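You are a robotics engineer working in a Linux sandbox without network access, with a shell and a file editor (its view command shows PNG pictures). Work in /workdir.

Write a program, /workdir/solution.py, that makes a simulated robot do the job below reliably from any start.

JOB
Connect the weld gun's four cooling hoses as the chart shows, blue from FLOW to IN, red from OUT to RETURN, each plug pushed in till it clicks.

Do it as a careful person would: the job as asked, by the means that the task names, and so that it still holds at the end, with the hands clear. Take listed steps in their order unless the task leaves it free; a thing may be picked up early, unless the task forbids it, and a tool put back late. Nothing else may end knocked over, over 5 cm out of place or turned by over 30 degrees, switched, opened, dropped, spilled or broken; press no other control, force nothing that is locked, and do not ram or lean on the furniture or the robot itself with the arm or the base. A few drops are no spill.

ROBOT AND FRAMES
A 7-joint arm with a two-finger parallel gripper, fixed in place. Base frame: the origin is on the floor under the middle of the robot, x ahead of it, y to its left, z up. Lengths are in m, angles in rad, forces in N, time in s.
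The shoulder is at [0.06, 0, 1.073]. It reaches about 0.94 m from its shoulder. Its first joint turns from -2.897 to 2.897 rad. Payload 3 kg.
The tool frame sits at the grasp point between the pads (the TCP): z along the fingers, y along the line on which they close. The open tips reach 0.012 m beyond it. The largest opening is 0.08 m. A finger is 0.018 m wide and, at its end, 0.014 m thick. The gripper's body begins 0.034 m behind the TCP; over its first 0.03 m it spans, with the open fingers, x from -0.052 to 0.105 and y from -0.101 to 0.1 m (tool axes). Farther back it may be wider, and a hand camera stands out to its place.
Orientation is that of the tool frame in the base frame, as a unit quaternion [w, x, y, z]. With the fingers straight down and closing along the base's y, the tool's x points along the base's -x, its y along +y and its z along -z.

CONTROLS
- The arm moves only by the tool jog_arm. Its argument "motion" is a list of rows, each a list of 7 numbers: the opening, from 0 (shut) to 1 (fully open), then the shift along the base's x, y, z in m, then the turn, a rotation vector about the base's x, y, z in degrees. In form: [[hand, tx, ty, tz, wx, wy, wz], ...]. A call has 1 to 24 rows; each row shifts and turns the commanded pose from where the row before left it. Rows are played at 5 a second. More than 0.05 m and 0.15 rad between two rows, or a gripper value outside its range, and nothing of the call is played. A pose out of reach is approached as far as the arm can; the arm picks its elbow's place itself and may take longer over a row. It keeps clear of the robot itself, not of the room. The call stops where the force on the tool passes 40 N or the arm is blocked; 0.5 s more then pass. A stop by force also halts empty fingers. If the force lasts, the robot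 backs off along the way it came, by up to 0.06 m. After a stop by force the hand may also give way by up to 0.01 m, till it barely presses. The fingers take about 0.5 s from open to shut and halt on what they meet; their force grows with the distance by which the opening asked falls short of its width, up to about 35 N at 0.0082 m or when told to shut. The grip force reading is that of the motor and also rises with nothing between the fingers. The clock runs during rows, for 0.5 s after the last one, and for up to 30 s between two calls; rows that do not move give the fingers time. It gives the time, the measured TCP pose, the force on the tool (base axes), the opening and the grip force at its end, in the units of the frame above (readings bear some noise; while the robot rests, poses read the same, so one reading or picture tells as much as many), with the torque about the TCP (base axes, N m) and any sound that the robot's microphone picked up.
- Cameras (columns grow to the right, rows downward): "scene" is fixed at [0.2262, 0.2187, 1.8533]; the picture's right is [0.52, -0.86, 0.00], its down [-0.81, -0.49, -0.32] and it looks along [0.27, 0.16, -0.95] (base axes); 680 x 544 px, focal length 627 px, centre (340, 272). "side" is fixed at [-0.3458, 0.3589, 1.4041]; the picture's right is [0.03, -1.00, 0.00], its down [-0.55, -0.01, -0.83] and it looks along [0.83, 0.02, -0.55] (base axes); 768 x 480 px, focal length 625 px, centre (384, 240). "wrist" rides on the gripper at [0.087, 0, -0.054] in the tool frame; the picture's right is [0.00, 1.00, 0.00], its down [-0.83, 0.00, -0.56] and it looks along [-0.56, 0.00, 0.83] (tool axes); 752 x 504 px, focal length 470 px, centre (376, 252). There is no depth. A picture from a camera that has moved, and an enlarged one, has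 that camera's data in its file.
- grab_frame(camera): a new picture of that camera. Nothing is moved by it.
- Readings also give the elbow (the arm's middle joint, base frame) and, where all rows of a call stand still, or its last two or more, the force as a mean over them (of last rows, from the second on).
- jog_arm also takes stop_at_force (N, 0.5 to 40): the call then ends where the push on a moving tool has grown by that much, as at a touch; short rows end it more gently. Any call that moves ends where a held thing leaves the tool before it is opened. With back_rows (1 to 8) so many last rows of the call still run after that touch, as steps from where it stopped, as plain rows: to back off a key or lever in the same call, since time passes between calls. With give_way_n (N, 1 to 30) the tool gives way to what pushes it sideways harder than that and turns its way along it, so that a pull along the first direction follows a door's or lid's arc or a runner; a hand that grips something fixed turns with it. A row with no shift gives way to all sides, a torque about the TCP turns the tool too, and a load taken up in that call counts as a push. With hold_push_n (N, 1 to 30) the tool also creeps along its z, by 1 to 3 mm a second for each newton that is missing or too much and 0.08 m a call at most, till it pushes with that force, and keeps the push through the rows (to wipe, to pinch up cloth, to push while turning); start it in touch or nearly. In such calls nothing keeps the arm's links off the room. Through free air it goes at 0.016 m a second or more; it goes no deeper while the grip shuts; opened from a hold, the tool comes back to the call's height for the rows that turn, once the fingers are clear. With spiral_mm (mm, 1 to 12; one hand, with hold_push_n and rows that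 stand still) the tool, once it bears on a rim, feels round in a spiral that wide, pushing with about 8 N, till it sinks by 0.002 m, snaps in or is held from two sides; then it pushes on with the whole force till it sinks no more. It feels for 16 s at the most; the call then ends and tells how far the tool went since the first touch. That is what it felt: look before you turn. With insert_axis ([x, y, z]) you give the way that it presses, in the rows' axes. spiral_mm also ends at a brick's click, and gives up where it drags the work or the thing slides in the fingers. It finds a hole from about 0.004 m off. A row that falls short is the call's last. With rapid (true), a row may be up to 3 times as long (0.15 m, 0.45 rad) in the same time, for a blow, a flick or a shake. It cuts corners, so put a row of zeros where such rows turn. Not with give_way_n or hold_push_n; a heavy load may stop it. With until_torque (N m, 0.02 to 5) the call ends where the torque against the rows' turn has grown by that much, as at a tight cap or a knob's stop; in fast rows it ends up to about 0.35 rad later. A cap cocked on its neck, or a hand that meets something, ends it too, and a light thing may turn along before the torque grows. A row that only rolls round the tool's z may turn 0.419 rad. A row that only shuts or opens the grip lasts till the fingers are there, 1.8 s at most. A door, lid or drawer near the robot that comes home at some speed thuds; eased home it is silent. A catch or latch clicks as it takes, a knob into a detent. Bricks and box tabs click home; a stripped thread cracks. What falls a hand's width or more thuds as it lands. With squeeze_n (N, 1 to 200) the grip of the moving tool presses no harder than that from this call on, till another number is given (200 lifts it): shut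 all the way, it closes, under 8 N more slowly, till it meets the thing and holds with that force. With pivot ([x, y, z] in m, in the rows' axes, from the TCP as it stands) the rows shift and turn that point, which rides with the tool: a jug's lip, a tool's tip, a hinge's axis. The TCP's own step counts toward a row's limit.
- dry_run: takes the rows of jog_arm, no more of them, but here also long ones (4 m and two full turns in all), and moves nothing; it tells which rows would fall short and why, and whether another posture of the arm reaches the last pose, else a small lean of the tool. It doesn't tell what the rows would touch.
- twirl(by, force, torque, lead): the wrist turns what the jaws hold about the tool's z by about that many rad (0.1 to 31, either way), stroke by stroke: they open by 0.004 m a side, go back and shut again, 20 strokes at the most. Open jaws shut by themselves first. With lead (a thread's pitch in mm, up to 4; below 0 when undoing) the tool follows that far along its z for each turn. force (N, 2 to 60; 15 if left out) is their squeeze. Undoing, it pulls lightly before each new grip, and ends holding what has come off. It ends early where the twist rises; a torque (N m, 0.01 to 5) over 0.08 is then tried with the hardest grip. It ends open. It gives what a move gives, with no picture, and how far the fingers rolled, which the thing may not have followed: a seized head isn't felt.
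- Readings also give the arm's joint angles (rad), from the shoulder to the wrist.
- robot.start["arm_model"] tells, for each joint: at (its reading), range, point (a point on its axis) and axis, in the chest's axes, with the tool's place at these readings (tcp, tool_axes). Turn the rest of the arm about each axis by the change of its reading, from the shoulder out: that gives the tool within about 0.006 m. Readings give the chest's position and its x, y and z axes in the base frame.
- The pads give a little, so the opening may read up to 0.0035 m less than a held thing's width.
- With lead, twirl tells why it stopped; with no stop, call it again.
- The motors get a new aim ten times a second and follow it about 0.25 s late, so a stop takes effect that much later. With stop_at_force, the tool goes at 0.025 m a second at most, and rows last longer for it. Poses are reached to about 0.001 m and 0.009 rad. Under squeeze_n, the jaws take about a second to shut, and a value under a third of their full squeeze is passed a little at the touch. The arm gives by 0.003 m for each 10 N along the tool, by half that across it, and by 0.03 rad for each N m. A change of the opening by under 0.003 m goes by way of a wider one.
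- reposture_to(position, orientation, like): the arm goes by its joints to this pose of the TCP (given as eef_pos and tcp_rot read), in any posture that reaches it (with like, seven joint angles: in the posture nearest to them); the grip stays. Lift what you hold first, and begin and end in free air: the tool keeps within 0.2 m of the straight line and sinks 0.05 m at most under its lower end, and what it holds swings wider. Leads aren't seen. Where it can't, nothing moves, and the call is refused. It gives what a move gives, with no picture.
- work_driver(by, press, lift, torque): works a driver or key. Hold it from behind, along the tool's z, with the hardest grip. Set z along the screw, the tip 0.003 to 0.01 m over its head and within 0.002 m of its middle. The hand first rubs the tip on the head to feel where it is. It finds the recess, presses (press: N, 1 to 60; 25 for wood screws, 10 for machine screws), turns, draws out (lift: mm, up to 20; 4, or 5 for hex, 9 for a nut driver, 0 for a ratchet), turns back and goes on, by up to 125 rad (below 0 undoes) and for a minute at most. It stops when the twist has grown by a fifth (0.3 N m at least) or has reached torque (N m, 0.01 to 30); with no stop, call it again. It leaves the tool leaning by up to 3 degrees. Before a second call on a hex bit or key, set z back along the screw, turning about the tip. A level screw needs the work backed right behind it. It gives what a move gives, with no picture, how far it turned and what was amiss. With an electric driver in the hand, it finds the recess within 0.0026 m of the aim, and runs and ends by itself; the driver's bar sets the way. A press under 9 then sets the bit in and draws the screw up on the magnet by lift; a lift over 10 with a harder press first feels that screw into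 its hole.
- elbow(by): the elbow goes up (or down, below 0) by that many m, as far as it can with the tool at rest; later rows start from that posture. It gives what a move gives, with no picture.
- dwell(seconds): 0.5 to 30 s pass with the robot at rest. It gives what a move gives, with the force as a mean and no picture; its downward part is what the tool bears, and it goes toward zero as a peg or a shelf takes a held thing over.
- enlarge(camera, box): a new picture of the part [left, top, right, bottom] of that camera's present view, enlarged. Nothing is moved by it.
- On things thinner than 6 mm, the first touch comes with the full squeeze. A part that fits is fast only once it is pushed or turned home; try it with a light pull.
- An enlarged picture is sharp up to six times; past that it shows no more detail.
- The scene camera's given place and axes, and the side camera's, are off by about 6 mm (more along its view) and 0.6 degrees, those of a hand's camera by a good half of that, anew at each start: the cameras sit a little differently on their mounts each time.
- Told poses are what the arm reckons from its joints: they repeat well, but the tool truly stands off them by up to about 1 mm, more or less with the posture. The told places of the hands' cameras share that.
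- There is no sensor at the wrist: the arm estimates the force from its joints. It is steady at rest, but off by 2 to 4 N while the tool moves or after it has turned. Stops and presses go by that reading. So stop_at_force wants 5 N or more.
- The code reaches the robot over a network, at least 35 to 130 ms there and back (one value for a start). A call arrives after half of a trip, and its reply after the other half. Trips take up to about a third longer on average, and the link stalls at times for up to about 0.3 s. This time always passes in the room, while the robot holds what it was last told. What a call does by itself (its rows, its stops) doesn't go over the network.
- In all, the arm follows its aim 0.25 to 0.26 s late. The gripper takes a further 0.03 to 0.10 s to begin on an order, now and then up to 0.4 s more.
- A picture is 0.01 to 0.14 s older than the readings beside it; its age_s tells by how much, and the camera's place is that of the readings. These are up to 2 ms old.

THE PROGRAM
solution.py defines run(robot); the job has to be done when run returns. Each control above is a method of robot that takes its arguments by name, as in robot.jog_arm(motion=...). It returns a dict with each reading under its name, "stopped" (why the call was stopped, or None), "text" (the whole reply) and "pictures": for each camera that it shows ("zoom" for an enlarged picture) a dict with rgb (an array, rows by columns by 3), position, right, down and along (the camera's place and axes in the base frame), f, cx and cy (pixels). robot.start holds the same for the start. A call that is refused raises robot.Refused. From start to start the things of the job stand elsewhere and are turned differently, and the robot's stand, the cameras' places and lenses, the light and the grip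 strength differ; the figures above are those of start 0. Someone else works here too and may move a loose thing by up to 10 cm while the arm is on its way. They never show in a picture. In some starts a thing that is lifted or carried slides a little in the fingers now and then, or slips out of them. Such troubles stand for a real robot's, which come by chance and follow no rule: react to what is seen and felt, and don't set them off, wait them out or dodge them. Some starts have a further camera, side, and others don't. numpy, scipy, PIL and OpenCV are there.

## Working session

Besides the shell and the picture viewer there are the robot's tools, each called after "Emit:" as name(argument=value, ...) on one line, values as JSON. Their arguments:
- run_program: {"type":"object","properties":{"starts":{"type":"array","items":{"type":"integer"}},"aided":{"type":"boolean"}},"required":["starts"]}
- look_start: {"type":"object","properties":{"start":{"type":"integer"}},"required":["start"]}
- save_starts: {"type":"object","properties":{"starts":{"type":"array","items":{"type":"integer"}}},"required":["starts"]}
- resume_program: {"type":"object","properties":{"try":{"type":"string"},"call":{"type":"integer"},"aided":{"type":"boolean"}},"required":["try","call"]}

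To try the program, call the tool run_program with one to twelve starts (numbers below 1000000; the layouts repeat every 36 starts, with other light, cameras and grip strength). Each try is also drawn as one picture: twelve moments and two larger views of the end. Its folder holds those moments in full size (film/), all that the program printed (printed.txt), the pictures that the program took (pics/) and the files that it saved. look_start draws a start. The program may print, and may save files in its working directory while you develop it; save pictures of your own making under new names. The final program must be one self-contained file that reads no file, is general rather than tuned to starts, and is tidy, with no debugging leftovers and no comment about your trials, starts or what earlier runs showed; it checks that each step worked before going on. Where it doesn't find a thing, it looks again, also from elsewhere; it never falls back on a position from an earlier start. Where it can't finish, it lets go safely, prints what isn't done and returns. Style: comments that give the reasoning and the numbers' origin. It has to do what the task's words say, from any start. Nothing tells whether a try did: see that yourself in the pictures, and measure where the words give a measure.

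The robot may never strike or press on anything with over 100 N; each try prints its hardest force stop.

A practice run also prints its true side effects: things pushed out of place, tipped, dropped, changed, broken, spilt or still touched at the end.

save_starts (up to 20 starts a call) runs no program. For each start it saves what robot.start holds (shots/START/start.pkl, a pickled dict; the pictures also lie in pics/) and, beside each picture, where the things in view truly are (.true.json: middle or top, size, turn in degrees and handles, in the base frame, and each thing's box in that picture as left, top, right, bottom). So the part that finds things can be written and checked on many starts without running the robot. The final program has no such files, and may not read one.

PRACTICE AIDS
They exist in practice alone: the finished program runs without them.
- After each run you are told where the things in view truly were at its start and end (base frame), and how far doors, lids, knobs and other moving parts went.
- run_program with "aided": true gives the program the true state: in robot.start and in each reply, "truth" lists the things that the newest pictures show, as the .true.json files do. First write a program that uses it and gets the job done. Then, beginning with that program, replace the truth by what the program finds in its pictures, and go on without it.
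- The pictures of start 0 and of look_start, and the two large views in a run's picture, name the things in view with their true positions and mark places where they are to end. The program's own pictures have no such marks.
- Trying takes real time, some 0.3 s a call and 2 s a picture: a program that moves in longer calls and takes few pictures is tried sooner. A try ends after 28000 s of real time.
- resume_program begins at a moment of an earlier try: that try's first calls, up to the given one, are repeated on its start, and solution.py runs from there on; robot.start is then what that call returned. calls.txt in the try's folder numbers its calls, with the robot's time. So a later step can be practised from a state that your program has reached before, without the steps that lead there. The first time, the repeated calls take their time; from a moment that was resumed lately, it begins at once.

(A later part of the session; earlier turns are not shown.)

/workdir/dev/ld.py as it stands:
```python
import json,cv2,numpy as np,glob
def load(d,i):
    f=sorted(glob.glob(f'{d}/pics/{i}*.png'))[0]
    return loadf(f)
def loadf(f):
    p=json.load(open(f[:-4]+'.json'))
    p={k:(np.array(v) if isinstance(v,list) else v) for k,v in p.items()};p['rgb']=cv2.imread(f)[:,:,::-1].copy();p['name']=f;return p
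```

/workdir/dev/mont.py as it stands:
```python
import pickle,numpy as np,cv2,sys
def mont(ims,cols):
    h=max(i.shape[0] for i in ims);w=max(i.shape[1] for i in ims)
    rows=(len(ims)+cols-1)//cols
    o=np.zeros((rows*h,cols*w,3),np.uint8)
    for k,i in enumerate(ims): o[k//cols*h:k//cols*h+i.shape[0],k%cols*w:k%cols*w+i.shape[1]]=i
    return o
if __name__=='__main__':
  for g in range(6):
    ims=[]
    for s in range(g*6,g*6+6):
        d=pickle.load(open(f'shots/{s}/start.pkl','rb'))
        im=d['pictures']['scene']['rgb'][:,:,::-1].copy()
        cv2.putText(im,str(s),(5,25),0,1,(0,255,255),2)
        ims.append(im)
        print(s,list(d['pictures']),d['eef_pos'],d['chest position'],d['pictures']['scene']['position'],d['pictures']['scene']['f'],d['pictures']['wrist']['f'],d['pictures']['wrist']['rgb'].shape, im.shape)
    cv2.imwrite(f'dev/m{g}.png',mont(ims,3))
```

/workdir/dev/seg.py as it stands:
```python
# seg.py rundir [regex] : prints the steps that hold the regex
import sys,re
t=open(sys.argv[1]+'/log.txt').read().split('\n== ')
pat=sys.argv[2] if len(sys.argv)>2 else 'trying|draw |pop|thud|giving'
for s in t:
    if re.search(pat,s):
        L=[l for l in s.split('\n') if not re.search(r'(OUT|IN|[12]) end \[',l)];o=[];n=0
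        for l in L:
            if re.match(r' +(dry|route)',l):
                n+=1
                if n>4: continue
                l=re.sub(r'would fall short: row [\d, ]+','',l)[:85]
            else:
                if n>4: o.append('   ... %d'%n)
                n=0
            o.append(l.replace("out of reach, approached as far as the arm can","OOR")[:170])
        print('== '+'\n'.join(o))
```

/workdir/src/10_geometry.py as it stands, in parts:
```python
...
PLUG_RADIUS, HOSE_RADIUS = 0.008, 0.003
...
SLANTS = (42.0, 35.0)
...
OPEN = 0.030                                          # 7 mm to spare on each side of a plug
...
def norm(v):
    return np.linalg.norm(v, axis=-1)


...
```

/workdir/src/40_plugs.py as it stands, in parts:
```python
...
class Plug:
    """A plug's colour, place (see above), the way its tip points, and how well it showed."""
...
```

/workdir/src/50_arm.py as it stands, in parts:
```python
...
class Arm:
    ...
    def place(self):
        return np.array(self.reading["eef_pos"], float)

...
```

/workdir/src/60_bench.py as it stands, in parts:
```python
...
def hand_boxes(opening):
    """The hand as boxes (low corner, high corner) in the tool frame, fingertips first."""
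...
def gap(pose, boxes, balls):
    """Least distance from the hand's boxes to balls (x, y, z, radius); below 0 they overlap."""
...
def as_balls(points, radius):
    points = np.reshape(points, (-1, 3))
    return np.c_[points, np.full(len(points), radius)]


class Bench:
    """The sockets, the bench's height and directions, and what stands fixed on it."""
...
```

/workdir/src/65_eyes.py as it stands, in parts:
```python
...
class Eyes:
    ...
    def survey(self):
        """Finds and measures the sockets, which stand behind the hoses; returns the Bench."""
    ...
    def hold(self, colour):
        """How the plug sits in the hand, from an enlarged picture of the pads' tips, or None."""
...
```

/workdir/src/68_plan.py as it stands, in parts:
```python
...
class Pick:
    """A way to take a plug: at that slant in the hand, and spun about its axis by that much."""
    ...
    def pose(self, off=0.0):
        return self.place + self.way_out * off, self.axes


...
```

```bash
cd /workdir && python3 dev/seg.py runs/024_start13 trying; grep -h "out of reach" runs/024_start{9,12,13,15,18,19,20}/log.txt | sed 's/out of reach, approached as far as the arm can/OOR/' | cut -c1-160
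```

```text
== ('red', 'RETURN 1', 'transformer OUT') 69.1
  look 2 call 55
     0 red transformer OUT mate 3
     1 red [  63 -110    7] head -0 dip -2 sc 0.92 mate 2
     2 red [-317 -130    6] head -179 dip 0 sc 0.91 mate 1
     3 red [ -91 -154   10] head -143 dip 47 sc 0.79 mate 0
     4 blue [ -22 -196    6] head 3 dip -1 sc 0.92 mate 5
     5 blue [-402 -233    6] head -177 dip 2 sc 0.91 mate 4
     6 blue [ -23 -132    7] head -178 dip -2 sc 0.87 end [ 322 -103    1]
   picks [(3, 42.0, 0, 0.0), (3, 42.0, 15, 0.03), (3, 42.0, 30, 0.11), (3, 42.0, -15, 0.53)]
   route side -65 heading 22 dip 55 cost 1.12 stretch 0.511 of 24
   refit [ 0.2 -0.5  1.5] 2.7 0.9988374
   hold 64 slant 20.3 back 16.8 shallow 16.2 y -0.2 res 0.95 0.0132 [ 0.9  0.4  0.1  2.4 -0.4  0.4  1.4]
trying again: the plug sits in the hand so that it can't be seated
== ('red', 'RETURN 1', 'transformer OUT') 114.7
  look 3 call 77
     0 red transformer OUT mate 3
     1 red [  63 -110    9] head -1 dip -3 sc 0.92 mate 2
     2 red [-317 -130    9] head -178 dip -2 sc 0.91 mate 1
     3 red [ -79 -161   12] head -124 dip 44 sc 0.89 mate 0
     4 blue [ -22 -197    9] head 3 dip -2 sc 0.92 mate 5
     5 blue [-401 -234    8] head -176 dip -1 sc 0.92 mate 4
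     6 blue [ -23 -132    9] head -178 dip -2 sc 0.90 end [ 322 -105    6]
   picks [(3, 42.0, 0, 1.5), (3, 42.0, -15, 1.53), (3, 42.0, 15, 1.53), (3, 42.0, 30, 1.61)]
   route side -65 heading 22 dip 55 cost 1.18 stretch 0.511 of 24
   refit [ 0.1 -0.2  0.1] 1.2 0.8751209
   hold 86 slant 27.2 back 20.9 shallow 11.0 y -0.4 res 0.38 0.0144 [ 0.9  0.4  0.   2.4 -0.1  0.4  0.8]
   route side -90 heading 22 dip 55 cost 4.23 stretch 0.514 of 2
      dry 87 (row 9: joint 5, 7 at its end (1 is at the shoulder); short by 0.014 m a
   route side -90 heading 22 dip 75 cost 5.41 stretch 0.514 of 1
      dry 88 (row 9: joint 5, 7 at its end (1 is at the shoulder); short by 0.014 m a
trying again: the plug sits in the hand so that it can't be seated
      call 112 157.8 jog_arm  {'OOR': 'row 21 (row 21: the arm is stretched; short by 0.006 m and 0.0 rad)'} [1.1, -1.7, 2.1] [0.2127, 0.7526, 1.0988]
      call 259 435.1 jog_arm  {'OOR': 'row 6 (row 6: the arm is stretched; short by 0.008 m and 0.0 rad)'} [-2.6, 0.4, -0.5] [0.3449, 0.6758, 0.8896]
      call 260 437.5 jog_arm  {'OOR': 'row 5 (row 5: the arm is stretched; short by 0.018 m and 0.0 rad)'} [-2.9, 0.3, -1.0] [0.3439, 0.6736, 1.0006]
      call 222 330.7 jog_arm  {'OOR': 'row 5 (row 5: the arm is stretched; short by 0.021 m and 0.0 rad)'} [1.0, -0.6, 1.7] [0.3418, 0.6758, 1.0207]
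      call 230 375.0 jog_arm  {'OOR': 'row 4 (row 4: joint 6 at its end (1 is at the shoulder); short by 0.011 m and 0.0 rad)'} [1.3, 1.1, -5.1] [0.6274, 0.3804
      call 212 353.0 jog_arm  {'OOR': 'row 21 (row 21: the arm is stretched; short by 0.006 m and 0.0 rad)'} [-1.0, -1.2, 0.3] [0.8066, 0.1813, 1.0986]
      call 224 380.1 jog_arm  {'OOR': 'row 5 (row 5: the arm is stretched; short by 0.02 m and 0.0 rad)'} [-0.2, 3.3, 1.9] [0.3435, 0.6754, 1.0214]
```

```bash
cd /workdir && sed -n 55,66p runs/024_start13/calls.txt | cut -c1-150; ls runs/024_start13/pics | head -60 | tr '\n' ' '; cat dev/looks.py dev/lib.py dev/t17.py
```

```text
55 79.8 s reposture_to
56 81.2 s dry_run
57 81.5 s dry_run
58 85.0 s jog_arm
59 85.1 s grab_frame
60 87.0 s jog_arm
61 89.5 s jog_arm
62 90.7 s jog_arm
63 91.9 s jog_arm
64 92.0 s enlarge
65 93.2 s jog_arm
66 96.9 s jog_arm
000_scene.json 000_scene.png 000_side.json 000_side.png 000_wrist.json 000_wrist.png 001_scene.json 001_scene.png 005_wrist.json 005_wrist.png 007_wrist.json 007_wrist.png 009_wrist.json 009_wrist.png 012_wrist.json 012_wrist.png 014_wrist.json 014_wrist.png 016_wrist.json 016_wrist.png 019_wrist.json 019_wrist.png 021_wrist.json 021_wrist.png 025_wrist.json 025_wrist.png 027_wrist.json 027_wrist.png 029_wrist.json 029_wrist.png 036_wrist.json 036_wrist.png 042_zoom.json 042_zoom.png 048_zoom.json 048_zoom.png 051_zoom.json 051_zoom.png 062_wrist.json 062_wrist.png 064_wrist.json 064_wrist.png 066_wrist.json 066_wrist.png 073_wrist.json 073_wrist.png 079_zoom.json 079_zoom.png 090_wrist.json 090_wrist.png 092_wrist.json 092_wrist.png 095_wrist.json 095_wrist.png 100_wrist.json 100_wrist.png 107_zoom.json 107_zoom.png 119_wrist.json 119_wrist.png # looks.py rundir scale k...
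exec(open('dev/lib.py').read())
d=sys.argv[1];sc=float(sys.argv[2]);ims=[]
s,mt,cast=pickle.load(open(d+'/survey.pkl','rb'))
def look_pics(d,k):
    F=sorted(glob.glob(d+'/pics/*wrist.json'),key=lambda f:int(os.path.basename(f).split('_')[0]));pos=[np.array(json.load(open(f))['position']) for f in F];i=0;prev=[]
    for kk in range(1,k+1):
        cl,places,plugs=pickle.load(open(d+'/look%02d.pkl'%kk,'rb'))
        got=prev[:len(places)-3] if len(places)>3 else []
        for pl in places[len(got):]:
            while norm(pos[i]-pl)>2e-4: i+=1
            got.append(F[i][:-5]+'.png');i+=1
        prev=got
    return cl,got,plugs
for k in sys.argv[3:]:
    cl,fs,plugs=look_pics(d,int(k))
    for f in fs:
        p=loadf(f);v=View(p,cast,mt);im=p['rgb'][:,:,::-1].copy()
        for i,(c,pl,w,so,hose) in enumerate(plugs):
            if len(hose): cv2.polylines(im,[v.pixels(hose).round().astype(np.int32)],False,(0,255,0),1)
            cv2.putText(im,str(i),tuple(v.pixels(pl+w*.02).astype(int).tolist()),0,.6,(0,255,255),2)
        cv2.putText(im,'%s look %s'%(os.path.basename(f),k),(5,20),0,.6,(0,255,255),2)
        ims.append(cv2.resize(im,None,fx=sc,fy=sc,interpolation=cv2.INTER_AREA))
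cv2.imwrite('dev/v1.png',mont(ims,3))
import glob,sys,pickle,json,re,os
sys.path.insert(0,'dev')
for _f in sorted(glob.glob('src/[0-8]*.py')): exec(compile(open(_f).read(),_f,'exec'))
from ld import load,loadf
from mont import mont
np.set_printoptions(suppress=True,linewidth=200)
exec(open('dev/hooks.py').read())
# t17.py rundir k : replan offline
src=open('dev/looks.py').read().split('for k in sys.argv')[0].replace("sc=float(sys.argv[2]);","");exec(src)
cl,fs,_=look_pics(d,int(sys.argv[2]));b=Bench(s);e=Eyes(None);e.views=[View(loadf(f),cast,mt) for f in fs]
seated=[Plug(c,s[n],-UP,n) for c,*pair in CHART for n in pair if n in cl]
P=e.plugs(b,seated)
```

```bash
cd /workdir && cat > dev/t20.py <<'E'
exec(open('dev/lib.py').read())
d=sys.argv[1]
ims=[cv2.resize(cv2.imread(glob.glob(d+'/pics/%03d_*.png'%int(k))[0]),(600,402)) for k in sys.argv[2:]]
cv2.imwrite('dev/v.png',mont(ims,min(3,len(ims))))
E
python3 dev/t20.py runs/024_start13 62 66 73 79 100 107
```

```text
(no output)
```

View /workdir/dev/v.png

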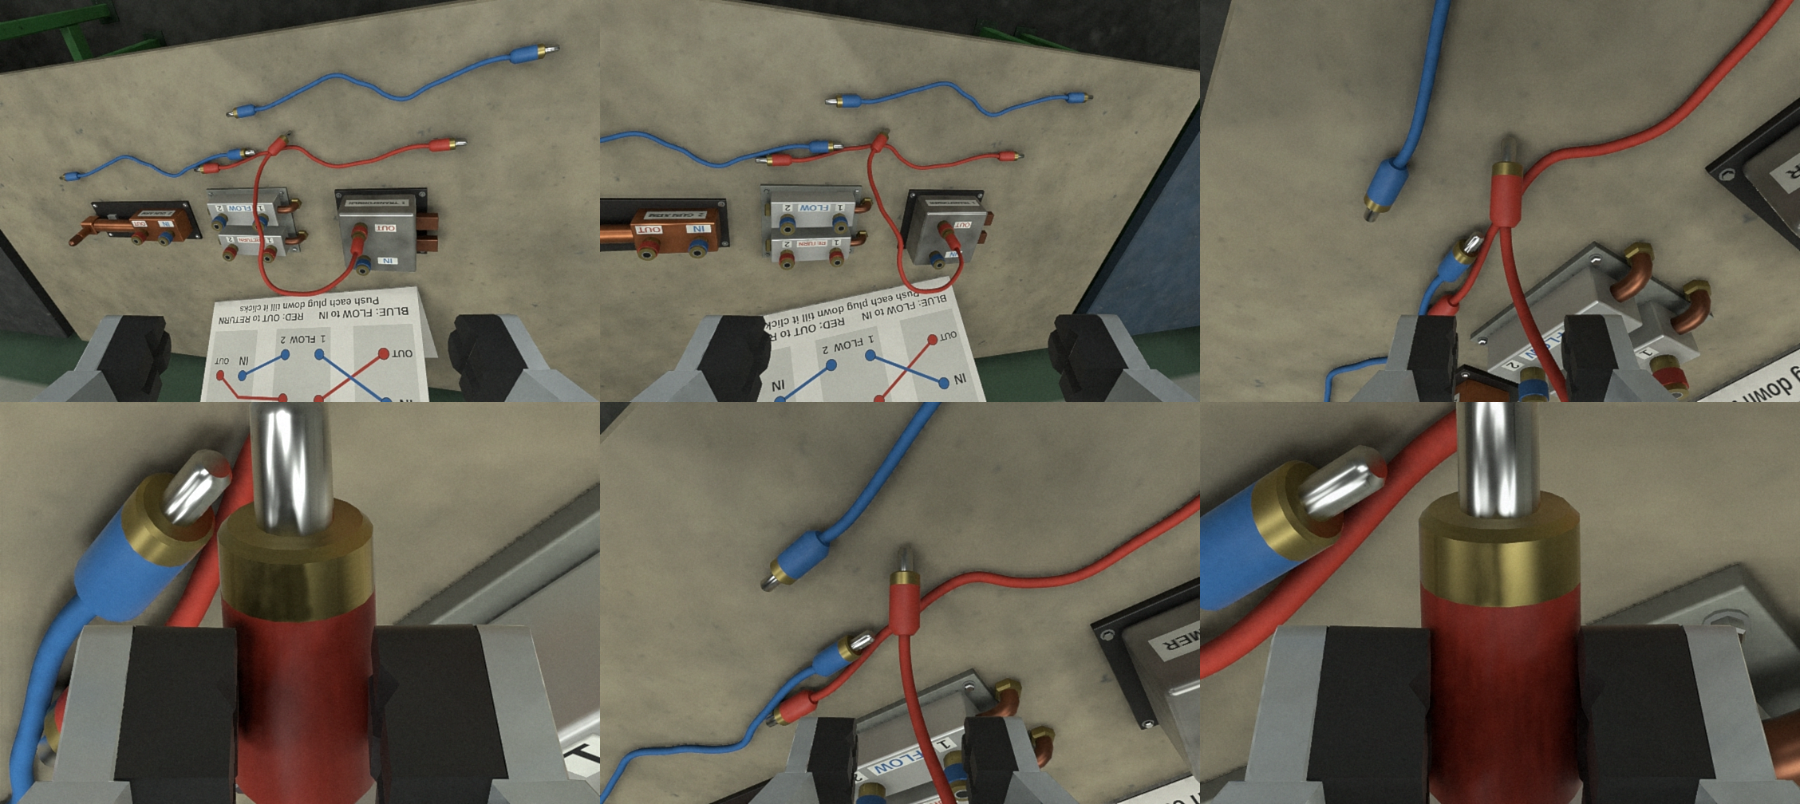

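```bash
cd /workdir && cat > dev/t21.py <<'E'
exec(open('dev/lib.py').read())
R=[]
for d in sorted(sum((glob.glob('runs/%s_*'%k) for k in sys.argv[1:]),[])):
    s,mt,cast=pickle.load(open(d+'/survey.pkl','rb'));b=Bench(s)
    for seg in open(d+'/log.txt').read().split('\n== ')[1:]:
        lk=re.findall(r'look (\d+) call',seg);pk=re.findall(r'picks \[\((\d+), ([\d.]+), (-?\d+)',seg);h=re.findall(r'hold \d+ slant ([\d.]+) back ([\d.]+) shallow ([-\d.]+)',seg)
        if not(lk and pk and h): continue
        cl,_,plugs=pickle.load(open(d+'/look%02d.pkl'%int(lk[-1]),'rb'))
        c,pl,w,so,hose=plugs[int(pk[-1][0])];p=Plug(c,pl,w);p.hose=hose
        pick=Pick(b,p,float(pk[-1][1]),int(pk[-1][2]))
        if pick.begin[4]<12: continue
        B=hand_boxes(OPEN);balls=as_balls(hose,HOSE_RADIUS)
        g=[min(gap(pick.pose(o),bb,balls) for o in (0,.02,.05)) for bb in (B[:4],B[4:])]
        alt=sorted((-min(gap(k.pose(o),B,balls) for o in (0,.02,.05)),sl,sp) for sl in SLANTS for sp in range(-60,61,15) for k in [Pick(b,p,sl,sp)] if k.possible)[0]
        R.append((min(g),'%s dip %.0f spin %s fing %.1f body %.1f | dslant %.1f dshallow %.1f | best %.1f %s'%(d[5:],pick.begin[4],pk[-1][2],g[0]*1e3,g[1]*1e3,float(h[0][0])-pick.hold.slant,float(h[0][2])+1e3*pick.hold.place@pick.hold.toward_hand,-alt[0]*1e3,alt[1:])))
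for _,l in sorted(R): print(l)
E
python3 dev/t21.py 016 024
```

```text
016_start4 dip 62 spin 0 fing 12.1 body -16.5 | dslant -9.2 dshallow 5.1 | best 12.2 (35.0, 60)
024_start13 dip 47 spin 0 fing 11.9 body -12.6 | dslant -21.7 dshallow 12.2 | best 10.7 (35.0, 60)
024_start13 dip 44 spin 0 fing 12.1 body -8.4 | dslant -14.8 dshallow 7.0 | best 12.7 (35.0, 60)
016_start7 dip 51 spin 0 fing 11.9 body -7.9 | dslant -12.2 dshallow 7.5 | best 11.0 (35.0, -45)
016_start7 dip 38 spin 0 fing 12.1 body -7.5 | dslant -8.6 dshallow 6.1 | best 12.7 (35.0, 45)
016_start14 dip 37 spin 0 fing 11.5 body -7.3 | dslant -9.7 dshallow 4.3 | best 11.8 (35.0, 45)
016_start16 dip 61 spin 0 fing 12.0 body -6.6 | dslant -9.9 dshallow 5.1 | best 8.9 (35.0, -60)
016_start5 dip 29 spin 0 fing 12.3 body -6.4 | dslant -9.1 dshallow 7.5 | best 11.8 (35.0, 30)
016_start4 dip 38 spin 0 fing 12.1 body -6.4 | dslant -6.6 dshallow 3.6 | best 12.4 (35.0, 45)
016_start4 dip 55 spin 0 fing 12.1 body -6.2 | dslant -16.9 dshallow 7.9 | best 12.2 (35.0, 45)
024_start12 dip 67 spin 0 fing 12.1 body -6.0 | dslant -9.1 dshallow 4.4 | best 12.2 (35.0, 60)
016_start4 dip 56 spin 0 fing 12.1 body -5.7 | dslant -13.6 dshallow 6.4 | best 12.2 (35.0, 30)
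016_start6 dip 33 spin 0 fing 12.1 body -5.4 | dslant -8.4 dshallow 7.2 | best 12.8 (35.0, 45)
016_start4 dip 57 spin 0 fing 12.1 body -5.1 | dslant -9.9 dshallow 5.6 | best 12.2 (35.0, 45)
016_start4 dip 38 spin 0 fing 12.1 body -4.5 | dslant -6.8 dshallow 3.3 | best 12.4 (35.0, 45)
016_start4 dip 38 spin 0 fing 12.1 body -4.4 | dslant -9.2 dshallow 3.8 | best 12.4 (35.0, 45)
016_start4 dip 90 spin 0 fing 10.8 body -4.0 | dslant -5.0 dshallow 2.2 | best 11.6 (35.0, -30)
016_start4 dip 38 spin 0 fing 11.7 body -3.7 | dslant -9.1 dshallow 4.5 | best 12.4 (35.0, 45)
016_start4 dip 58 spin 0 fing 11.9 body -3.4 | dslant -12.3 dshallow 6.0 | best 11.3 (35.0, 30)
016_start4 dip 40 spin 15 fing 11.4 body -3.4 | dslant -7.9 dshallow 2.6 | best 11.3 (35.0, 30)
024_start13 dip 49 spin 0 fing 11.1 body -2.8 | dslant -6.3 dshallow 4.8 | best 10.0 (35.0, 30)
024_start18 dip 33 spin 0 fing 11.6 body -2.5 | dslant -3.2 dshallow 4.4 | best 12.5 (35.0, 45)
016_start5 dip 36 spin 0 fing 11.8 body -2.5 | dslant -7.4 dshallow 2.9 | best 11.2 (35.0, 0)
016_start16 dip 41 spin 0 fing 12.1 body -2.3 | dslant -5.8 dshallow 3.6 | best 12.4 (35.0, 45)
024_start20 dip 41 spin 0 fing 11.6 body -1.8 | dslant -7.5 dshallow 3.2 | best 8.4 (35.0, 30)
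024_start18 dip 40 spin 0 fing 12.1 body -1.7 | dslant -3.6 dshallow 3.2 | best 12.2 (35.0, 45)
016_start16 dip 38 spin 0 fing 12.1 body -1.5 | dslant -8.5 dshallow 3.0 | best 12.5 (35.0, 45)
024_start17 dip 39 spin 15 fing 12.1 body -1.1 | dslant -3.6 dshallow 0.1 | best 12.5 (35.0, 45)
024_start9 dip 39 spin 15 fing 12.1 body -0.6 | dslant -6.7 dshallow 1.7 | best 13.2 (35.0, 45)
024_start17 dip 39 spin 0 fing 12.1 body -0.6 | dslant -3.5 dshallow 1.6 | best 12.4 (35.0, 45)
024_start13 dip 39 spin 0 fing 11.9 body -0.1 | dslant -5.0 dshallow 2.8 | best 11.3 (35.0, 45)
024_start13 dip 40 spin 0 fing 12.1 body 0.1 | dslant -2.3 dshallow 3.0 | best 12.8 (35.0, 45)
024_start9 dip 40 spin 0 fing 11.6 body 0.6 | dslant -3.4 dshallow 1.6 | best 11.9 (35.0, 30)
016_start7 dip 50 spin 0 fing 12.0 body 0.6 | dslant -4.2 dshallow 2.3 | best 12.0 (35.0, 0)
024_start20 dip 40 spin 0 fing 12.1 body 0.8 | dslant -1.0 dshallow -0.0 | best 12.2 (35.0, 30)
024_start19 dip 39 spin 0 fing 13.0 body 1.5 | dslant -4.3 dshallow 3.5 | best 12.4 (35.0, 30)
016_start6 dip 35 spin 0 fing 12.1 body 1.6 | dslant -4.1 dshallow 2.1 | best 12.9 (42.0, 45)
024_start20 dip 63 spin 0 fing 10.9 body 1.8 | dslant -4.3 dshallow 2.5 | best 10.6 (35.0, 15)
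016_start14 dip 48 spin 0 fing 12.1 body 2.5 | dslant -1.9 dshallow 0.9 | best 12.2 (35.0, 60)
024_start17 dip 52 spin 0 fing 12.1 body 2.8 | dslant -1.3 dshallow 1.8 | best 12.2 (35.0, 30)
024_start15 dip 39 spin 0 fing 12.5 body 2.9 | dslant -3.2 dshallow 0.7 | best 12.6 (35.0, 15)
024_start12 dip 40 spin 0 fing 12.0 body 3.1 | dslant -2.8 dshallow 0.7 | best 12.0 (35.0, 0)
024_start15 dip 62 spin 0 fing 11.7 body 3.9 | dslant -0.7 dshallow -0.2 | best 11.4 (35.0, 15)
024_start12 dip 40 spin 0 fing 12.5 body 4.2 | dslant -1.9 dshallow 2.2 | best 12.8 (35.0, 15)
024_start15 dip 42 spin 0 fing 12.1 body 4.3 | dslant -3.2 dshallow 1.9 | best 12.2 (35.0, 0)
016_start14 dip 32 spin 0 fing 12.1 body 4.5 | dslant -0.6 dshallow 2.8 | best 12.2 (35.0, 15)
024_start19 dip 50 spin 0 fing 12.0 body 6.4 | dslant -4.6 dshallow -0.1 | best 12.0 (35.0, 0)
016_start4 dip 90 spin 0 fing 6.4 body 13.7 | dslant 0.9 dshallow -1.1 | best 9.1 (35.0, 60)
016_start6 dip 48 spin 0 fing 12.1 body 6.6 | dslant -2.7 dshallow 1.6 | best 12.3 (35.0, 0)
024_start13 dip 41 spin -15 fing 11.9 body 7.2 | dslant -4.3 dshallow -0.0 | best 12.3 (35.0, -30)
016_start16 dip 90 spin 0 fing 10.6 body 7.4 | dslant -6.8 dshallow 6.3 | best 11.6 (35.0, -45)
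016_start7 dip 90 spin -15 fing 11.8 body 8.4 | dslant -3.1 dshallow 3.2 | best 11.9 (35.0, 0)
024_start18 dip 32 spin 0 fing 12.2 body 8.8 | dslant -0.1 dshallow -0.3 | best 12.2 (35.0, 15)
024_start19 dip 59 spin 0 fing 12.1 body 8.9 | dslant -4.3 dshallow 0.6 | best 12.2 (35.0, -15)
016_start5 dip 90 spin -15 fing 11.7 body 9.2 | dslant -3.8 dshallow 1.2 | best 12.0 (42.0, 0)
016_start5 dip 62 spin 0 fing 11.6 body 9.9 | dslant -1.0 dshallow 1.3 | best 12.2 (35.0, -30)
016_start14 dip 90 spin -30 fing 11.5 body 10.4 | dslant -2.8 dshallow -0.5 | best 11.9 (35.0, 0)
016_start6 dip 90 spin -30 fing 10.9 body 11.0 | dslant -4.6 dshallow -0.2 | best 11.6 (35.0, 0)
024_start9 dip 43 spin -15 fing 12.1 body 10.9 | dslant -2.5 dshallow 1.8 | best 12.3 (35.0, -45)
024_start19 dip 43 spin 0 fing 11.8 body 16.4 | dslant -3.6 dshallow 2.4 | best 12.8 (35.0, -45)
024_start20 dip 43 spin 0 fing 11.9 body 14.7 | dslant -2.9 dshallow 2.3 | best 12.4 (35.0, -30)
024_start18 dip 52 spin 0 fing 12.1 body 12.5 | dslant 1.6 dshallow -0.2 | best 12.2 (35.0, 15)
024_start15 dip 43 spin -15 fing 12.1 body 16.5 | dslant -3.5 dshallow 2.7 | best 12.2 (35.0, 15)
024_start9 dip 52 spin 0 fing 12.1 body 12.9 | dslant -0.4 dshallow -0.3 | best 12.2 (35.0, 15)
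024_start17 dip 45 spin 0 fing 12.1 body 14.0 | dslant -3.5 dshallow -0.3 | best 12.3 (35.0, -45)
024_start12 dip 37 spin 0 fing 12.4 body 12.4 | dslant -2.4 dshallow 1.1 | best 13.3 (42.0, 45)
024_start17 dip 26 spin 30 fing 12.8 body 18.1 | dslant -0.8 dshallow 1.0 | best 12.8 (42.0, 30)
```

```bash
cd /workdir && cat > solution.py <<'E'
import numpy as np
def run(robot):
    r=robot.start;print(r['joint angles'],r['elbow'],r['eef_pos'])
    print([k for k in r])
    for by in (-.02,-.04,-.06,-.06):
        r=robot.elbow(by=by);print(r['time'],r['joint angles'],r['elbow'],r['eef_pos'],r['stopped'])
    print(r['text'][:600])
    r=robot.jog_arm(motion=[[0,0,0,0.04,0,0,0]]*3+[[0,0.02,0.02,0.02,0,0,0]]*20)
    print(r['text'][:900]);print(list(r))
E
```

```text
(no output)
```

Emit:
resume_program(try="024_start17", call=208)

```text
start 17: the program ran to its end; ended at 348 s after 5 calls; force stops 0; side effects: cool blue hose a is still touched; picture: runs/025_start17/film.png
truly, at the start (base frame, m): blue hose middle [0.335, 0.364, 0.744]; blue hose plug middle [0.211, 0.495, 0.748], turned -136.0 degrees; blue hose plug middle [0.459, 0.231, 0.748], turned -136.0 degrees; red hose middle [0.439, 0.426, 0.744]; red hose plug middle [0.289, 0.527, 0.748], turned -123.0 degrees; red hose plug middle [0.588, 0.323, 0.748], turned -123.0 degrees; blue hose middle [0.617, 0.195, 0.744]; blue hose plug middle [0.483, 0.316, 0.748], turned -131.0 degrees; blue hose plug middle [0.751, 0.072, 0.748], turned -131.0 degrees; red hose middle [0.542, 0.186, 0.744]; red hose plug middle [0.42, 0.319, 0.748], turned -137.0 degrees; red hose plug middle [0.663, 0.051, 0.748], turned -137.0 degrees
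truly, at the end (base frame, m): blue hose middle [0.832, 0.537, 1.098]; blue hose plug middle [0.778, 0.587, 1.136], turned -140.0 degrees; blue hose plug middle [0.85, 0.479, 0.934], turned 79.0 degrees; red hose middle [0.687, 0.4, 0.9]; red hose plug middle [0.745, 0.316, 0.815], turned -73.0 degrees; red hose plug middle [0.65, 0.458, 0.809], turned 58.0 degrees; blue hose middle [0.516, 0.546, 0.91]; blue hose plug middle [0.486, 0.618, 0.831], turned 146.0 degrees; blue hose plug middle [0.554, 0.464, 0.809], turned 92.0 degrees; red hose middle [0.526, 0.541, 0.91]; red hose plug middle [0.443, 0.575, 0.831], turned 152.0 degrees; red hose plug middle [0.6, 0.509, 0.809], turned 133.0 degrees; hose chart middle [0.744, 0.581, 0.873], turned -44.0 degrees
[0.37, 0.728, 0.33, 2.126, 0.157, -0.553, -0.351] [0.3011, 0.1222, 1.2572] [0.6002, 0.4083, 0.854]
['stopped', 'text', 'time', 'eef_pos', 'tcp_rot', 'force', 'moment', 'width', 'gripper_force', 'joint angles', 'elbow', 'chest position', 'chest axes', '2.72 times; it has an f, cx and cy of its own', 'pictures', 'arm_model']
342.0 [0.265, 0.759, 0.473, 2.115, 0.279, -0.567, -0.532] [0.312, 0.107, 1.252] [0.6003, 0.4083, 0.8541] None
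342.9 [0.265, 0.759, 0.473, 2.115, 0.279, -0.565, -0.532] [0.311, 0.107, 1.2521] [0.6003, 0.4082, 0.8541] None
343.8 [0.265, 0.759, 0.473, 2.115, 0.279, -0.565, -0.532] [0.311, 0.107, 1.2521] [0.6003, 0.4082, 0.854] None
344.7 [0.265, 0.759, 0.473, 2.115, 0.279, -0.565, -0.532] [0.311, 0.107, 1.2521] [0.6003, 0.4082, 0.854] None
time: 344.7
eef_pos: [0.6003, 0.4082, 0.854]
tcp_rot: [0.393, -0.311, 0.854, 0.142]
force: [-1.1, 1.6, -2.8]
moment: [0.24, -0.22, -0.72]
width: 0.015
gripper_force: 33.7
joint angles: [0.265, 0.759, 0.473, 2.115, 0.279, -0.565, -0.532]
elbow: [0.311, 0.107, 1.2521]
out of reach, approached as far as the arm can: row 1
chest position: [-0.0001, 0.0003, 1.0731]
chest axes: [[1.0, 0.0, 0.0], [0.0, 1.0, 0.0], [0.0, 0.0, 1.0]]
time: 348.0
eef_pos: [0.7724, 0.5813, 1.1477]
tcp_rot: [0.393, -0.31, 0.854, 0.143]
force: [-0.9, 3.0, -5.1]
moment: [0.24, -0.18, -0.78]
width: 0.015
gripper_force: 33.5
joint angles: [0.74, 1.1, -0.185, 0.504, 0.218, 0.682, -0.07]
elbow: [0.305, 0.2041, 1.1439]
out of reach, approached as far as the arm can: row 12 (row 12: the arm is stretched; short by 0.012 m and 0.0 rad)
joints allow a turn about the tool's z of: [2.094, -3.665]
chest position: [-0.0001, 0.0003, 1.0731]
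chest axes: [[1.0, 0.0, 0.0], [0.0, 1.0, 0.0], [0.0, 0.0, 1.0]]
['stopped', 'text', 'time', 'eef_pos', 'tcp_rot', 'force', 'moment', 'width', 'gripper_force', 'joint angles', 'elbow', 'out of reach, approached as far as the arm can', "joints allow a turn about the tool's z of", 'chest position', 'chest axes', 'pictures']
```

```bash
cd /workdir && cat > solution.py <<'E'
import numpy as np
from scipy.spatial.transform import Rotation as R
def run(robot):
    r=robot.start;m=r['arm_model'];print(r['joint angles'],r['elbow'],r['eef_pos'])
    def fk(q):
        p=np.array(m['tcp'])
        for k in range(6,-1,-1):
            p=np.array(m['point'][k])+R.from_rotvec(np.array(m['axis'][k])*(q[k]-m['at'][k])).apply(p-m['point'][k])
        return p
    P,Q=r['eef_pos'],r['tcp_rot']
    q0=np.array(r['joint angles'])
    for s in range(1,7):
        q=np.array(r['joint angles']);like=q.copy();like[4]=q0[4]+(2.6-q0[4])*s/6;like[6]=q[6]-(like[4]-q[4])
        try: r=robot.reposture_to(position=P,orientation=Q,like=like.tolist())
        except robot.Refused as e: print(e);continue
        q2=np.array(r['joint angles'])
        print(r['time'],r['joint angles'],r['elbow'],r['eef_pos'],r['stopped'],((fk((q+q2)/2)-fk(q))*1000).round(1))
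E
```

```text
(no output)
```

Emit:
resume_program(try="024_start17", call=208)

```text
start 17: the program ran to its end; ended at 343 s after 6 calls; force stops 0; side effects: cool blue hose a is still touched; picture: runs/026_start17/film.png
truly, at the start (base frame, m): blue hose middle [0.335, 0.364, 0.744]; blue hose plug middle [0.211, 0.495, 0.748], turned -136.0 degrees; blue hose plug middle [0.459, 0.231, 0.748], turned -136.0 degrees; red hose middle [0.439, 0.426, 0.744]; red hose plug middle [0.289, 0.527, 0.748], turned -123.0 degrees; red hose plug middle [0.588, 0.323, 0.748], turned -123.0 degrees; blue hose middle [0.617, 0.195, 0.744]; blue hose plug middle [0.483, 0.316, 0.748], turned -131.0 degrees; blue hose plug middle [0.751, 0.072, 0.748], turned -131.0 degrees; red hose middle [0.542, 0.186, 0.744]; red hose plug middle [0.42, 0.319, 0.748], turned -137.0 degrees; red hose plug middle [0.663, 0.051, 0.748], turned -137.0 degrees
truly, at the end (base frame, m): blue hose middle [0.674, 0.356, 0.876]; blue hose plug middle [0.606, 0.414, 0.842], turned -140.0 degrees; blue hose plug middle [0.709, 0.248, 0.76], turned 54.0 degrees; red hose middle [0.687, 0.401, 0.9]; red hose plug middle [0.745, 0.316, 0.815], turned -73.0 degrees; red hose plug middle [0.65, 0.458, 0.809], turned 59.0 degrees; blue hose middle [0.516, 0.546, 0.91]; blue hose plug middle [0.486, 0.618, 0.831], turned 146.0 degrees; blue hose plug middle [0.554, 0.464, 0.809], turned 92.0 degrees; red hose middle [0.526, 0.541, 0.91]; red hose plug middle [0.443, 0.575, 0.831], turned 152.0 degrees; red hose plug middle [0.6, 0.509, 0.809], turned 133.0 degrees; hose chart middle [0.744, 0.581, 0.873], turned -44.0 degrees
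[0.37, 0.728, 0.33, 2.126, 0.157, -0.553, -0.351] [0.301, 0.1218, 1.2571] [0.6001, 0.4085, 0.854]
342.1 [0.232, 0.773, 0.518, 2.112, 0.319, -0.572, -0.592] [0.315, 0.102, 1.249] [0.6, 0.4087, 0.8542] None [ 0.  -0.3 -1.1]
342.8 [0.234, 0.771, 0.518, 2.112, 0.319, -0.572, -0.592] [0.3151, 0.103, 1.2491] [0.5999, 0.4087, 0.854] None [-0.2  0.6  0.6]
it found no way there; nothing moved
it found no way there; nothing moved
it found no way there; nothing moved
it found no way there; nothing moved
```

```bash
cd /workdir && python3 - <<'E'
s=open('solution.py').read()
s=s.replace("    P,Q=","""    A=R.from_quat(np.roll(r['tcp_rot'],-1)).as_matrix();ax=np.cross(A[:,2],[0,0,-1]);ax=ax/np.linalg.norm(ax)*5
    r=robot.jog_arm(motion=[[0,0,0,.01,*ax]]*4);print(r['joint angles'])
    P,Q=""").replace("range(1,7)","range(1,6)").replace("s/6","s/5")
s+="""    r=robot.jog_arm(motion=[[0,0,0,-.01,*-ax]]*4);print(r['joint angles'],r['eef_pos'],'reach' in r['text'])
"""
open('solution.py','w').write(s)
E
```

```text
(no output)
```

Emit:
resume_program(try="024_start17", call=208)

```text
start 17: the program ran to its end; ended at 349 s after 7 calls; force stops 0; side effects: cool blue hose a is still touched; picture: runs/027_start17/film.png
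truly, at the start (base frame, m): blue hose middle [0.335, 0.364, 0.744]; blue hose plug middle [0.211, 0.495, 0.748], turned -136.0 degrees; blue hose plug middle [0.459, 0.231, 0.748], turned -136.0 degrees; red hose middle [0.439, 0.426, 0.744]; red hose plug middle [0.289, 0.527, 0.748], turned -123.0 degrees; red hose plug middle [0.588, 0.323, 0.748], turned -123.0 degrees; blue hose middle [0.617, 0.195, 0.744]; blue hose plug middle [0.483, 0.316, 0.748], turned -131.0 degrees; blue hose plug middle [0.751, 0.072, 0.748], turned -131.0 degrees; red hose middle [0.542, 0.186, 0.744]; red hose plug middle [0.42, 0.319, 0.748], turned -137.0 degrees; red hose plug middle [0.663, 0.051, 0.748], turned -137.0 degrees
truly, at the end (base frame, m): blue hose middle [0.675, 0.355, 0.876]; blue hose plug middle [0.607, 0.413, 0.843], turned -140.0 degrees; blue hose plug middle [0.71, 0.247, 0.76], turned 67.0 degrees; red hose middle [0.687, 0.401, 0.9]; red hose plug middle [0.745, 0.316, 0.815], turned -73.0 degrees; red hose plug middle [0.65, 0.458, 0.809], turned 59.0 degrees; blue hose middle [0.516, 0.546, 0.91]; blue hose plug middle [0.486, 0.618, 0.831], turned 146.0 degrees; blue hose plug middle [0.554, 0.464, 0.809], turned 92.0 degrees; red hose middle [0.526, 0.541, 0.91]; red hose plug middle [0.443, 0.575, 0.831], turned 152.0 degrees; red hose plug middle [0.6, 0.509, 0.809], turned 133.0 degrees; hose chart middle [0.744, 0.581, 0.873], turned -44.0 degrees
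[0.37, 0.728, 0.33, 2.126, 0.157, -0.553, -0.351] [0.301, 0.1218, 1.2571] [0.6001, 0.4085, 0.854]
[0.728, 0.499, -0.045, 2.066, 0.33, 0.066, -0.325]
343.8 [0.88, 0.513, -0.175, 2.039, 0.616, 0.099, -0.545] [0.2151, 0.165, 1.3081] [0.6009, 0.408, 0.8945] None [ 0.6 -0.7 -0.8]
345.2 [1.25, 0.602, -0.559, 1.972, 1.094, 0.253, -0.853] [0.1758, 0.2109, 1.294] [0.6009, 0.4074, 0.8945] None [ 1.  -6.4 -8.2]
346.0 [1.246, 0.602, -0.552, 1.974, 1.096, 0.246, -0.864] [0.1758, 0.2109, 1.294] [0.6005, 0.4079, 0.8944] None [-0.4 -0.1 -0.7]
346.7 [1.246, 0.602, -0.55, 1.974, 1.096, 0.246, -0.864] [0.177, 0.2111, 1.2938] [0.6005, 0.4079, 0.8943] None [-0.4  0.5 -0.2]
347.5 [1.246, 0.602, -0.552, 1.974, 1.096, 0.246, -0.864] [0.177, 0.2111, 1.2938] [0.6005, 0.4079, 0.8944] None [ 0.4 -0.5  0.2]
[1.237, 0.716, -0.56, 1.85, 2.498, 0.26, -2.18] [0.6011, 0.4076, 0.8546] False
```

```bash
cd /workdir && cat > solution.py <<'E'
import numpy as np
from scipy.spatial.transform import Rotation as R
def run(robot):
    r=robot.start;print(r['joint angles'],r['elbow'],r['eef_pos'])
    A=R.from_quat(np.roll(r['tcp_rot'],-1)).as_matrix();ax=np.cross(A[:,2],[0,0,-1]);ax=ax/np.linalg.norm(ax)*7
    r=robot.jog_arm(motion=[[0,0,0,.01,*ax]]*4);print(r['joint angles'])
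    r=robot.elbow(by=-.04);print(r['joint angles'],r['elbow'])
    r=robot.jog_arm(motion=[[0,0,0,-.01,*-ax]]*4);print(r['joint angles'],r['eef_pos'],'reach' in r['text'])
E
```

```text
(no output)
```

Emit:
resume_program(try="024_start17", call=208)

```text
start 17: the program ran to its end; ended at 346 s after 3 calls; force stops 0; side effects: cool blue hose a is still touched; picture: runs/028_start17/film.png
truly, at the start (base frame, m): blue hose middle [0.335, 0.364, 0.744]; blue hose plug middle [0.211, 0.495, 0.748], turned -136.0 degrees; blue hose plug middle [0.459, 0.231, 0.748], turned -136.0 degrees; red hose middle [0.439, 0.426, 0.744]; red hose plug middle [0.289, 0.527, 0.748], turned -123.0 degrees; red hose plug middle [0.588, 0.323, 0.748], turned -123.0 degrees; blue hose middle [0.617, 0.195, 0.744]; blue hose plug middle [0.483, 0.316, 0.748], turned -131.0 degrees; blue hose plug middle [0.751, 0.072, 0.748], turned -131.0 degrees; red hose middle [0.542, 0.186, 0.744]; red hose plug middle [0.42, 0.319, 0.748], turned -137.0 degrees; red hose plug middle [0.663, 0.051, 0.748], turned -137.0 degrees
truly, at the end (base frame, m): blue hose middle [0.674, 0.356, 0.876]; blue hose plug middle [0.606, 0.414, 0.842], turned -140.0 degrees; blue hose plug middle [0.71, 0.248, 0.76], turned 66.0 degrees; red hose middle [0.687, 0.401, 0.9]; red hose plug middle [0.745, 0.316, 0.815], turned -73.0 degrees; red hose plug middle [0.65, 0.458, 0.809], turned 59.0 degrees; blue hose middle [0.516, 0.546, 0.91]; blue hose plug middle [0.486, 0.618, 0.831], turned 146.0 degrees; blue hose plug middle [0.554, 0.464, 0.809], turned 92.0 degrees; red hose middle [0.526, 0.541, 0.91]; red hose plug middle [0.443, 0.575, 0.831], turned 152.0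 degrees; red hose plug middle [0.6, 0.509, 0.809], turned 133.0 degrees; hose chart middle [0.744, 0.581, 0.873], turned -44.0 degrees
[0.37, 0.728, 0.33, 2.126, 0.157, -0.553, -0.351] [0.301, 0.1218, 1.2571] [0.6001, 0.4085, 0.854]
[0.819, 0.503, -0.161, 1.993, 0.274, 0.288, -0.251]
[1.452, 0.724, -0.841, 1.913, 1.059, 0.527, -0.738] [0.1511, 0.242, 1.2731]
[1.398, 0.791, -0.731, 1.885, 2.445, 0.347, -2.009] [0.6009, 0.4081, 0.8538] False
```

Emit:
resume_program(try="024_start17", call=255)

```text
start 17: the program ran to its end; ended at 468 s after 3 calls; force stops 0; side effects: cool blue hose a is still touched; picture: runs/029_start17/film.png
truly, at the start (base frame, m): blue hose middle [0.335, 0.364, 0.744]; blue hose plug middle [0.211, 0.495, 0.748], turned -136.0 degrees; blue hose plug middle [0.459, 0.231, 0.748], turned -136.0 degrees; red hose middle [0.439, 0.426, 0.744]; red hose plug middle [0.289, 0.527, 0.748], turned -123.0 degrees; red hose plug middle [0.588, 0.323, 0.748], turned -123.0 degrees; blue hose middle [0.617, 0.195, 0.744]; blue hose plug middle [0.483, 0.316, 0.748], turned -131.0 degrees; blue hose plug middle [0.751, 0.072, 0.748], turned -131.0 degrees; red hose middle [0.542, 0.186, 0.744]; red hose plug middle [0.42, 0.319, 0.748], turned -137.0 degrees; red hose plug middle [0.663, 0.051, 0.748], turned -137.0 degrees
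truly, at the end (base frame, m): blue hose middle [0.692, 0.34, 0.889]; blue hose plug middle [0.611, 0.385, 0.866], turned -127.0 degrees; blue hose plug middle [0.725, 0.255, 0.761], turned 77.0 degrees; red hose middle [0.686, 0.401, 0.9]; red hose plug middle [0.745, 0.316, 0.815], turned -73.0 degrees; red hose plug middle [0.65, 0.458, 0.809], turned 59.0 degrees; blue hose middle [0.516, 0.546, 0.91]; blue hose plug middle [0.486, 0.618, 0.831], turned 146.0 degrees; blue hose plug middle [0.554, 0.464, 0.809], turned 92.0 degrees; red hose middle [0.526, 0.541, 0.91]; red hose plug middle [0.443, 0.575, 0.831], turned 152.0 degrees; red hose plug middle [0.6, 0.509, 0.809], turned 133.0 degrees; hose chart middle [0.744, 0.581, 0.873], turned -44.0 degrees
[2.859, -1.023, -2.058, 2.126, 0.578, -0.574, -1.272] [0.359, -0.0112, 1.2051] [0.6057, 0.3824, 0.8705]
[2.859, -1.051, -1.934, 1.976, 1.105, -0.571, -1.789]
[2.857, -1.051, -1.934, 1.977, 1.105, -0.571, -1.789] [0.3591, -0.007, 1.2051]
[2.857, -1.004, -2.133, 2.166, 0.333, -0.574, -1.051] [0.6073, 0.3796, 0.8684] True
```

```bash
cd /workdir && grep -H " force \[" runs/024_*/log.txt runs/016_*/log.txt | cut -c1-100; sed -n 279,300p runs/024_start17/calls.txt | tr '\n' ';'; grep -A22 "draw \[187" runs/024_start17/log.txt | cut -c1-170; python3 dev/looks.py runs/024_start17 0.7 13
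```

```text
runs/024_start17/log.txt:      call 344 force [9.3, 8.2, -2.9]
runs/024_start9/log.txt:      call 209 force [-10.7, -3.2, -1.1]
runs/024_start9/log.txt:      call 211 force [-10.4, -3.9, 1.4]
runs/016_start4/log.txt:      call 270 force [19.5, -1.3, -21.6]
279 508.6 s grab_frame;280 511.6 s reposture_to;281 517.9 s dry_run;282 522.0 s jog_arm;283 523.8 s jog_arm;284 526.5 s jog_arm;285 527.6 s jog_arm;286 528.8 s jog_arm;287 532.2 s jog_arm;288 534.6 s jog_arm;289 538.3 s jog_arm;290 539.5 s jog_arm;291 544.8 s jog_arm;292 554.0 s jog_arm;293 557.0 s reposture_to;294 558.7 s jog_arm;295 558.8 s grab_frame;296 560.7 s jog_arm;297 560.7 s grab_frame;298 562.5 s jog_arm;299 562.6 s grab_frame;300 563.9 s reposture_to;draw [187 -15  81] [-56. -13. -56.] [ 164 -162   17] [-37. -13. -37.] -12.993559637758537 3.7990360863051578
      call 287 532.2 jog_arm stopped in row 10: the force on the tool passed its limit at 46 N (the readings are from a {} [10.8, 7.8, -8.6] [0.6262, 0.2724, 0.8925]
trying again: a move was cut short: stopped in row 10: the force on the tool passed its limit at 46 N (the readings are from after the stop); the commanded pose is now th
== ('blue', 'FLOW 2', 'gun IN') 554.0
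  look 13 call 300
     6 blue [ -23 -117    9] head -133 dip 26 sc 0.89 end [284 -20   3]
   picks [(6, 42.0, 30, 1.09), (6, 35.0, 30, 1.32)]
   route side -95 heading 150 dip 55 cost 2.70 stretch 0.497 of 122
   refit [-0.1 -0.2 -0.4] 0.5 1.0
   hold 309 slant 41.2 back 20.4 shallow 9.5 y -0.5 res 0.30 0.015 [ 0.7  0.6 -0.2  1.9  0.8  0.9 -0.3]
   route side -95 heading 150 dip 55 cost 2.68 stretch 0.496 of 112
   hold 313 slant 37.2 back 19.7 shallow 9.7 y 0.1 res 0.10 0.015 [ 1.   0.6 -0.3  1.8  2.6  0.2 -2.5]
   SEAT FLOW 2 [ 0.1  0.2 -0.8] [-0.0001, -0.0003, -0.0065] [-0.7, -0.7, -0.4]
== ('blue', 'gun IN', 'FLOW 2') 596.5
  look 14 call 326
     0 red transformer OUT end [-24 -66 336]
     1 red RETURN 1 end [-205  111  140]
     4 blue FLOW 1 end [-222   84  138]
     5 blue transformer IN end [  -8 -112  295]
     6 blue FLOW 2 mate 7
     7 blue [ 281 -104   10] head -7 dip 45 sc 0.47 mate 6
   picks [(7, 42.0, 0, 0.0), (7, 42.0, -30, 0.11), (7, 42.0, -15, 0.16), (7, 35.0, -30, 0.81)]
   route side -70 heading 15 dip 55 cost 2.44 stretch 0.561 of 20
```

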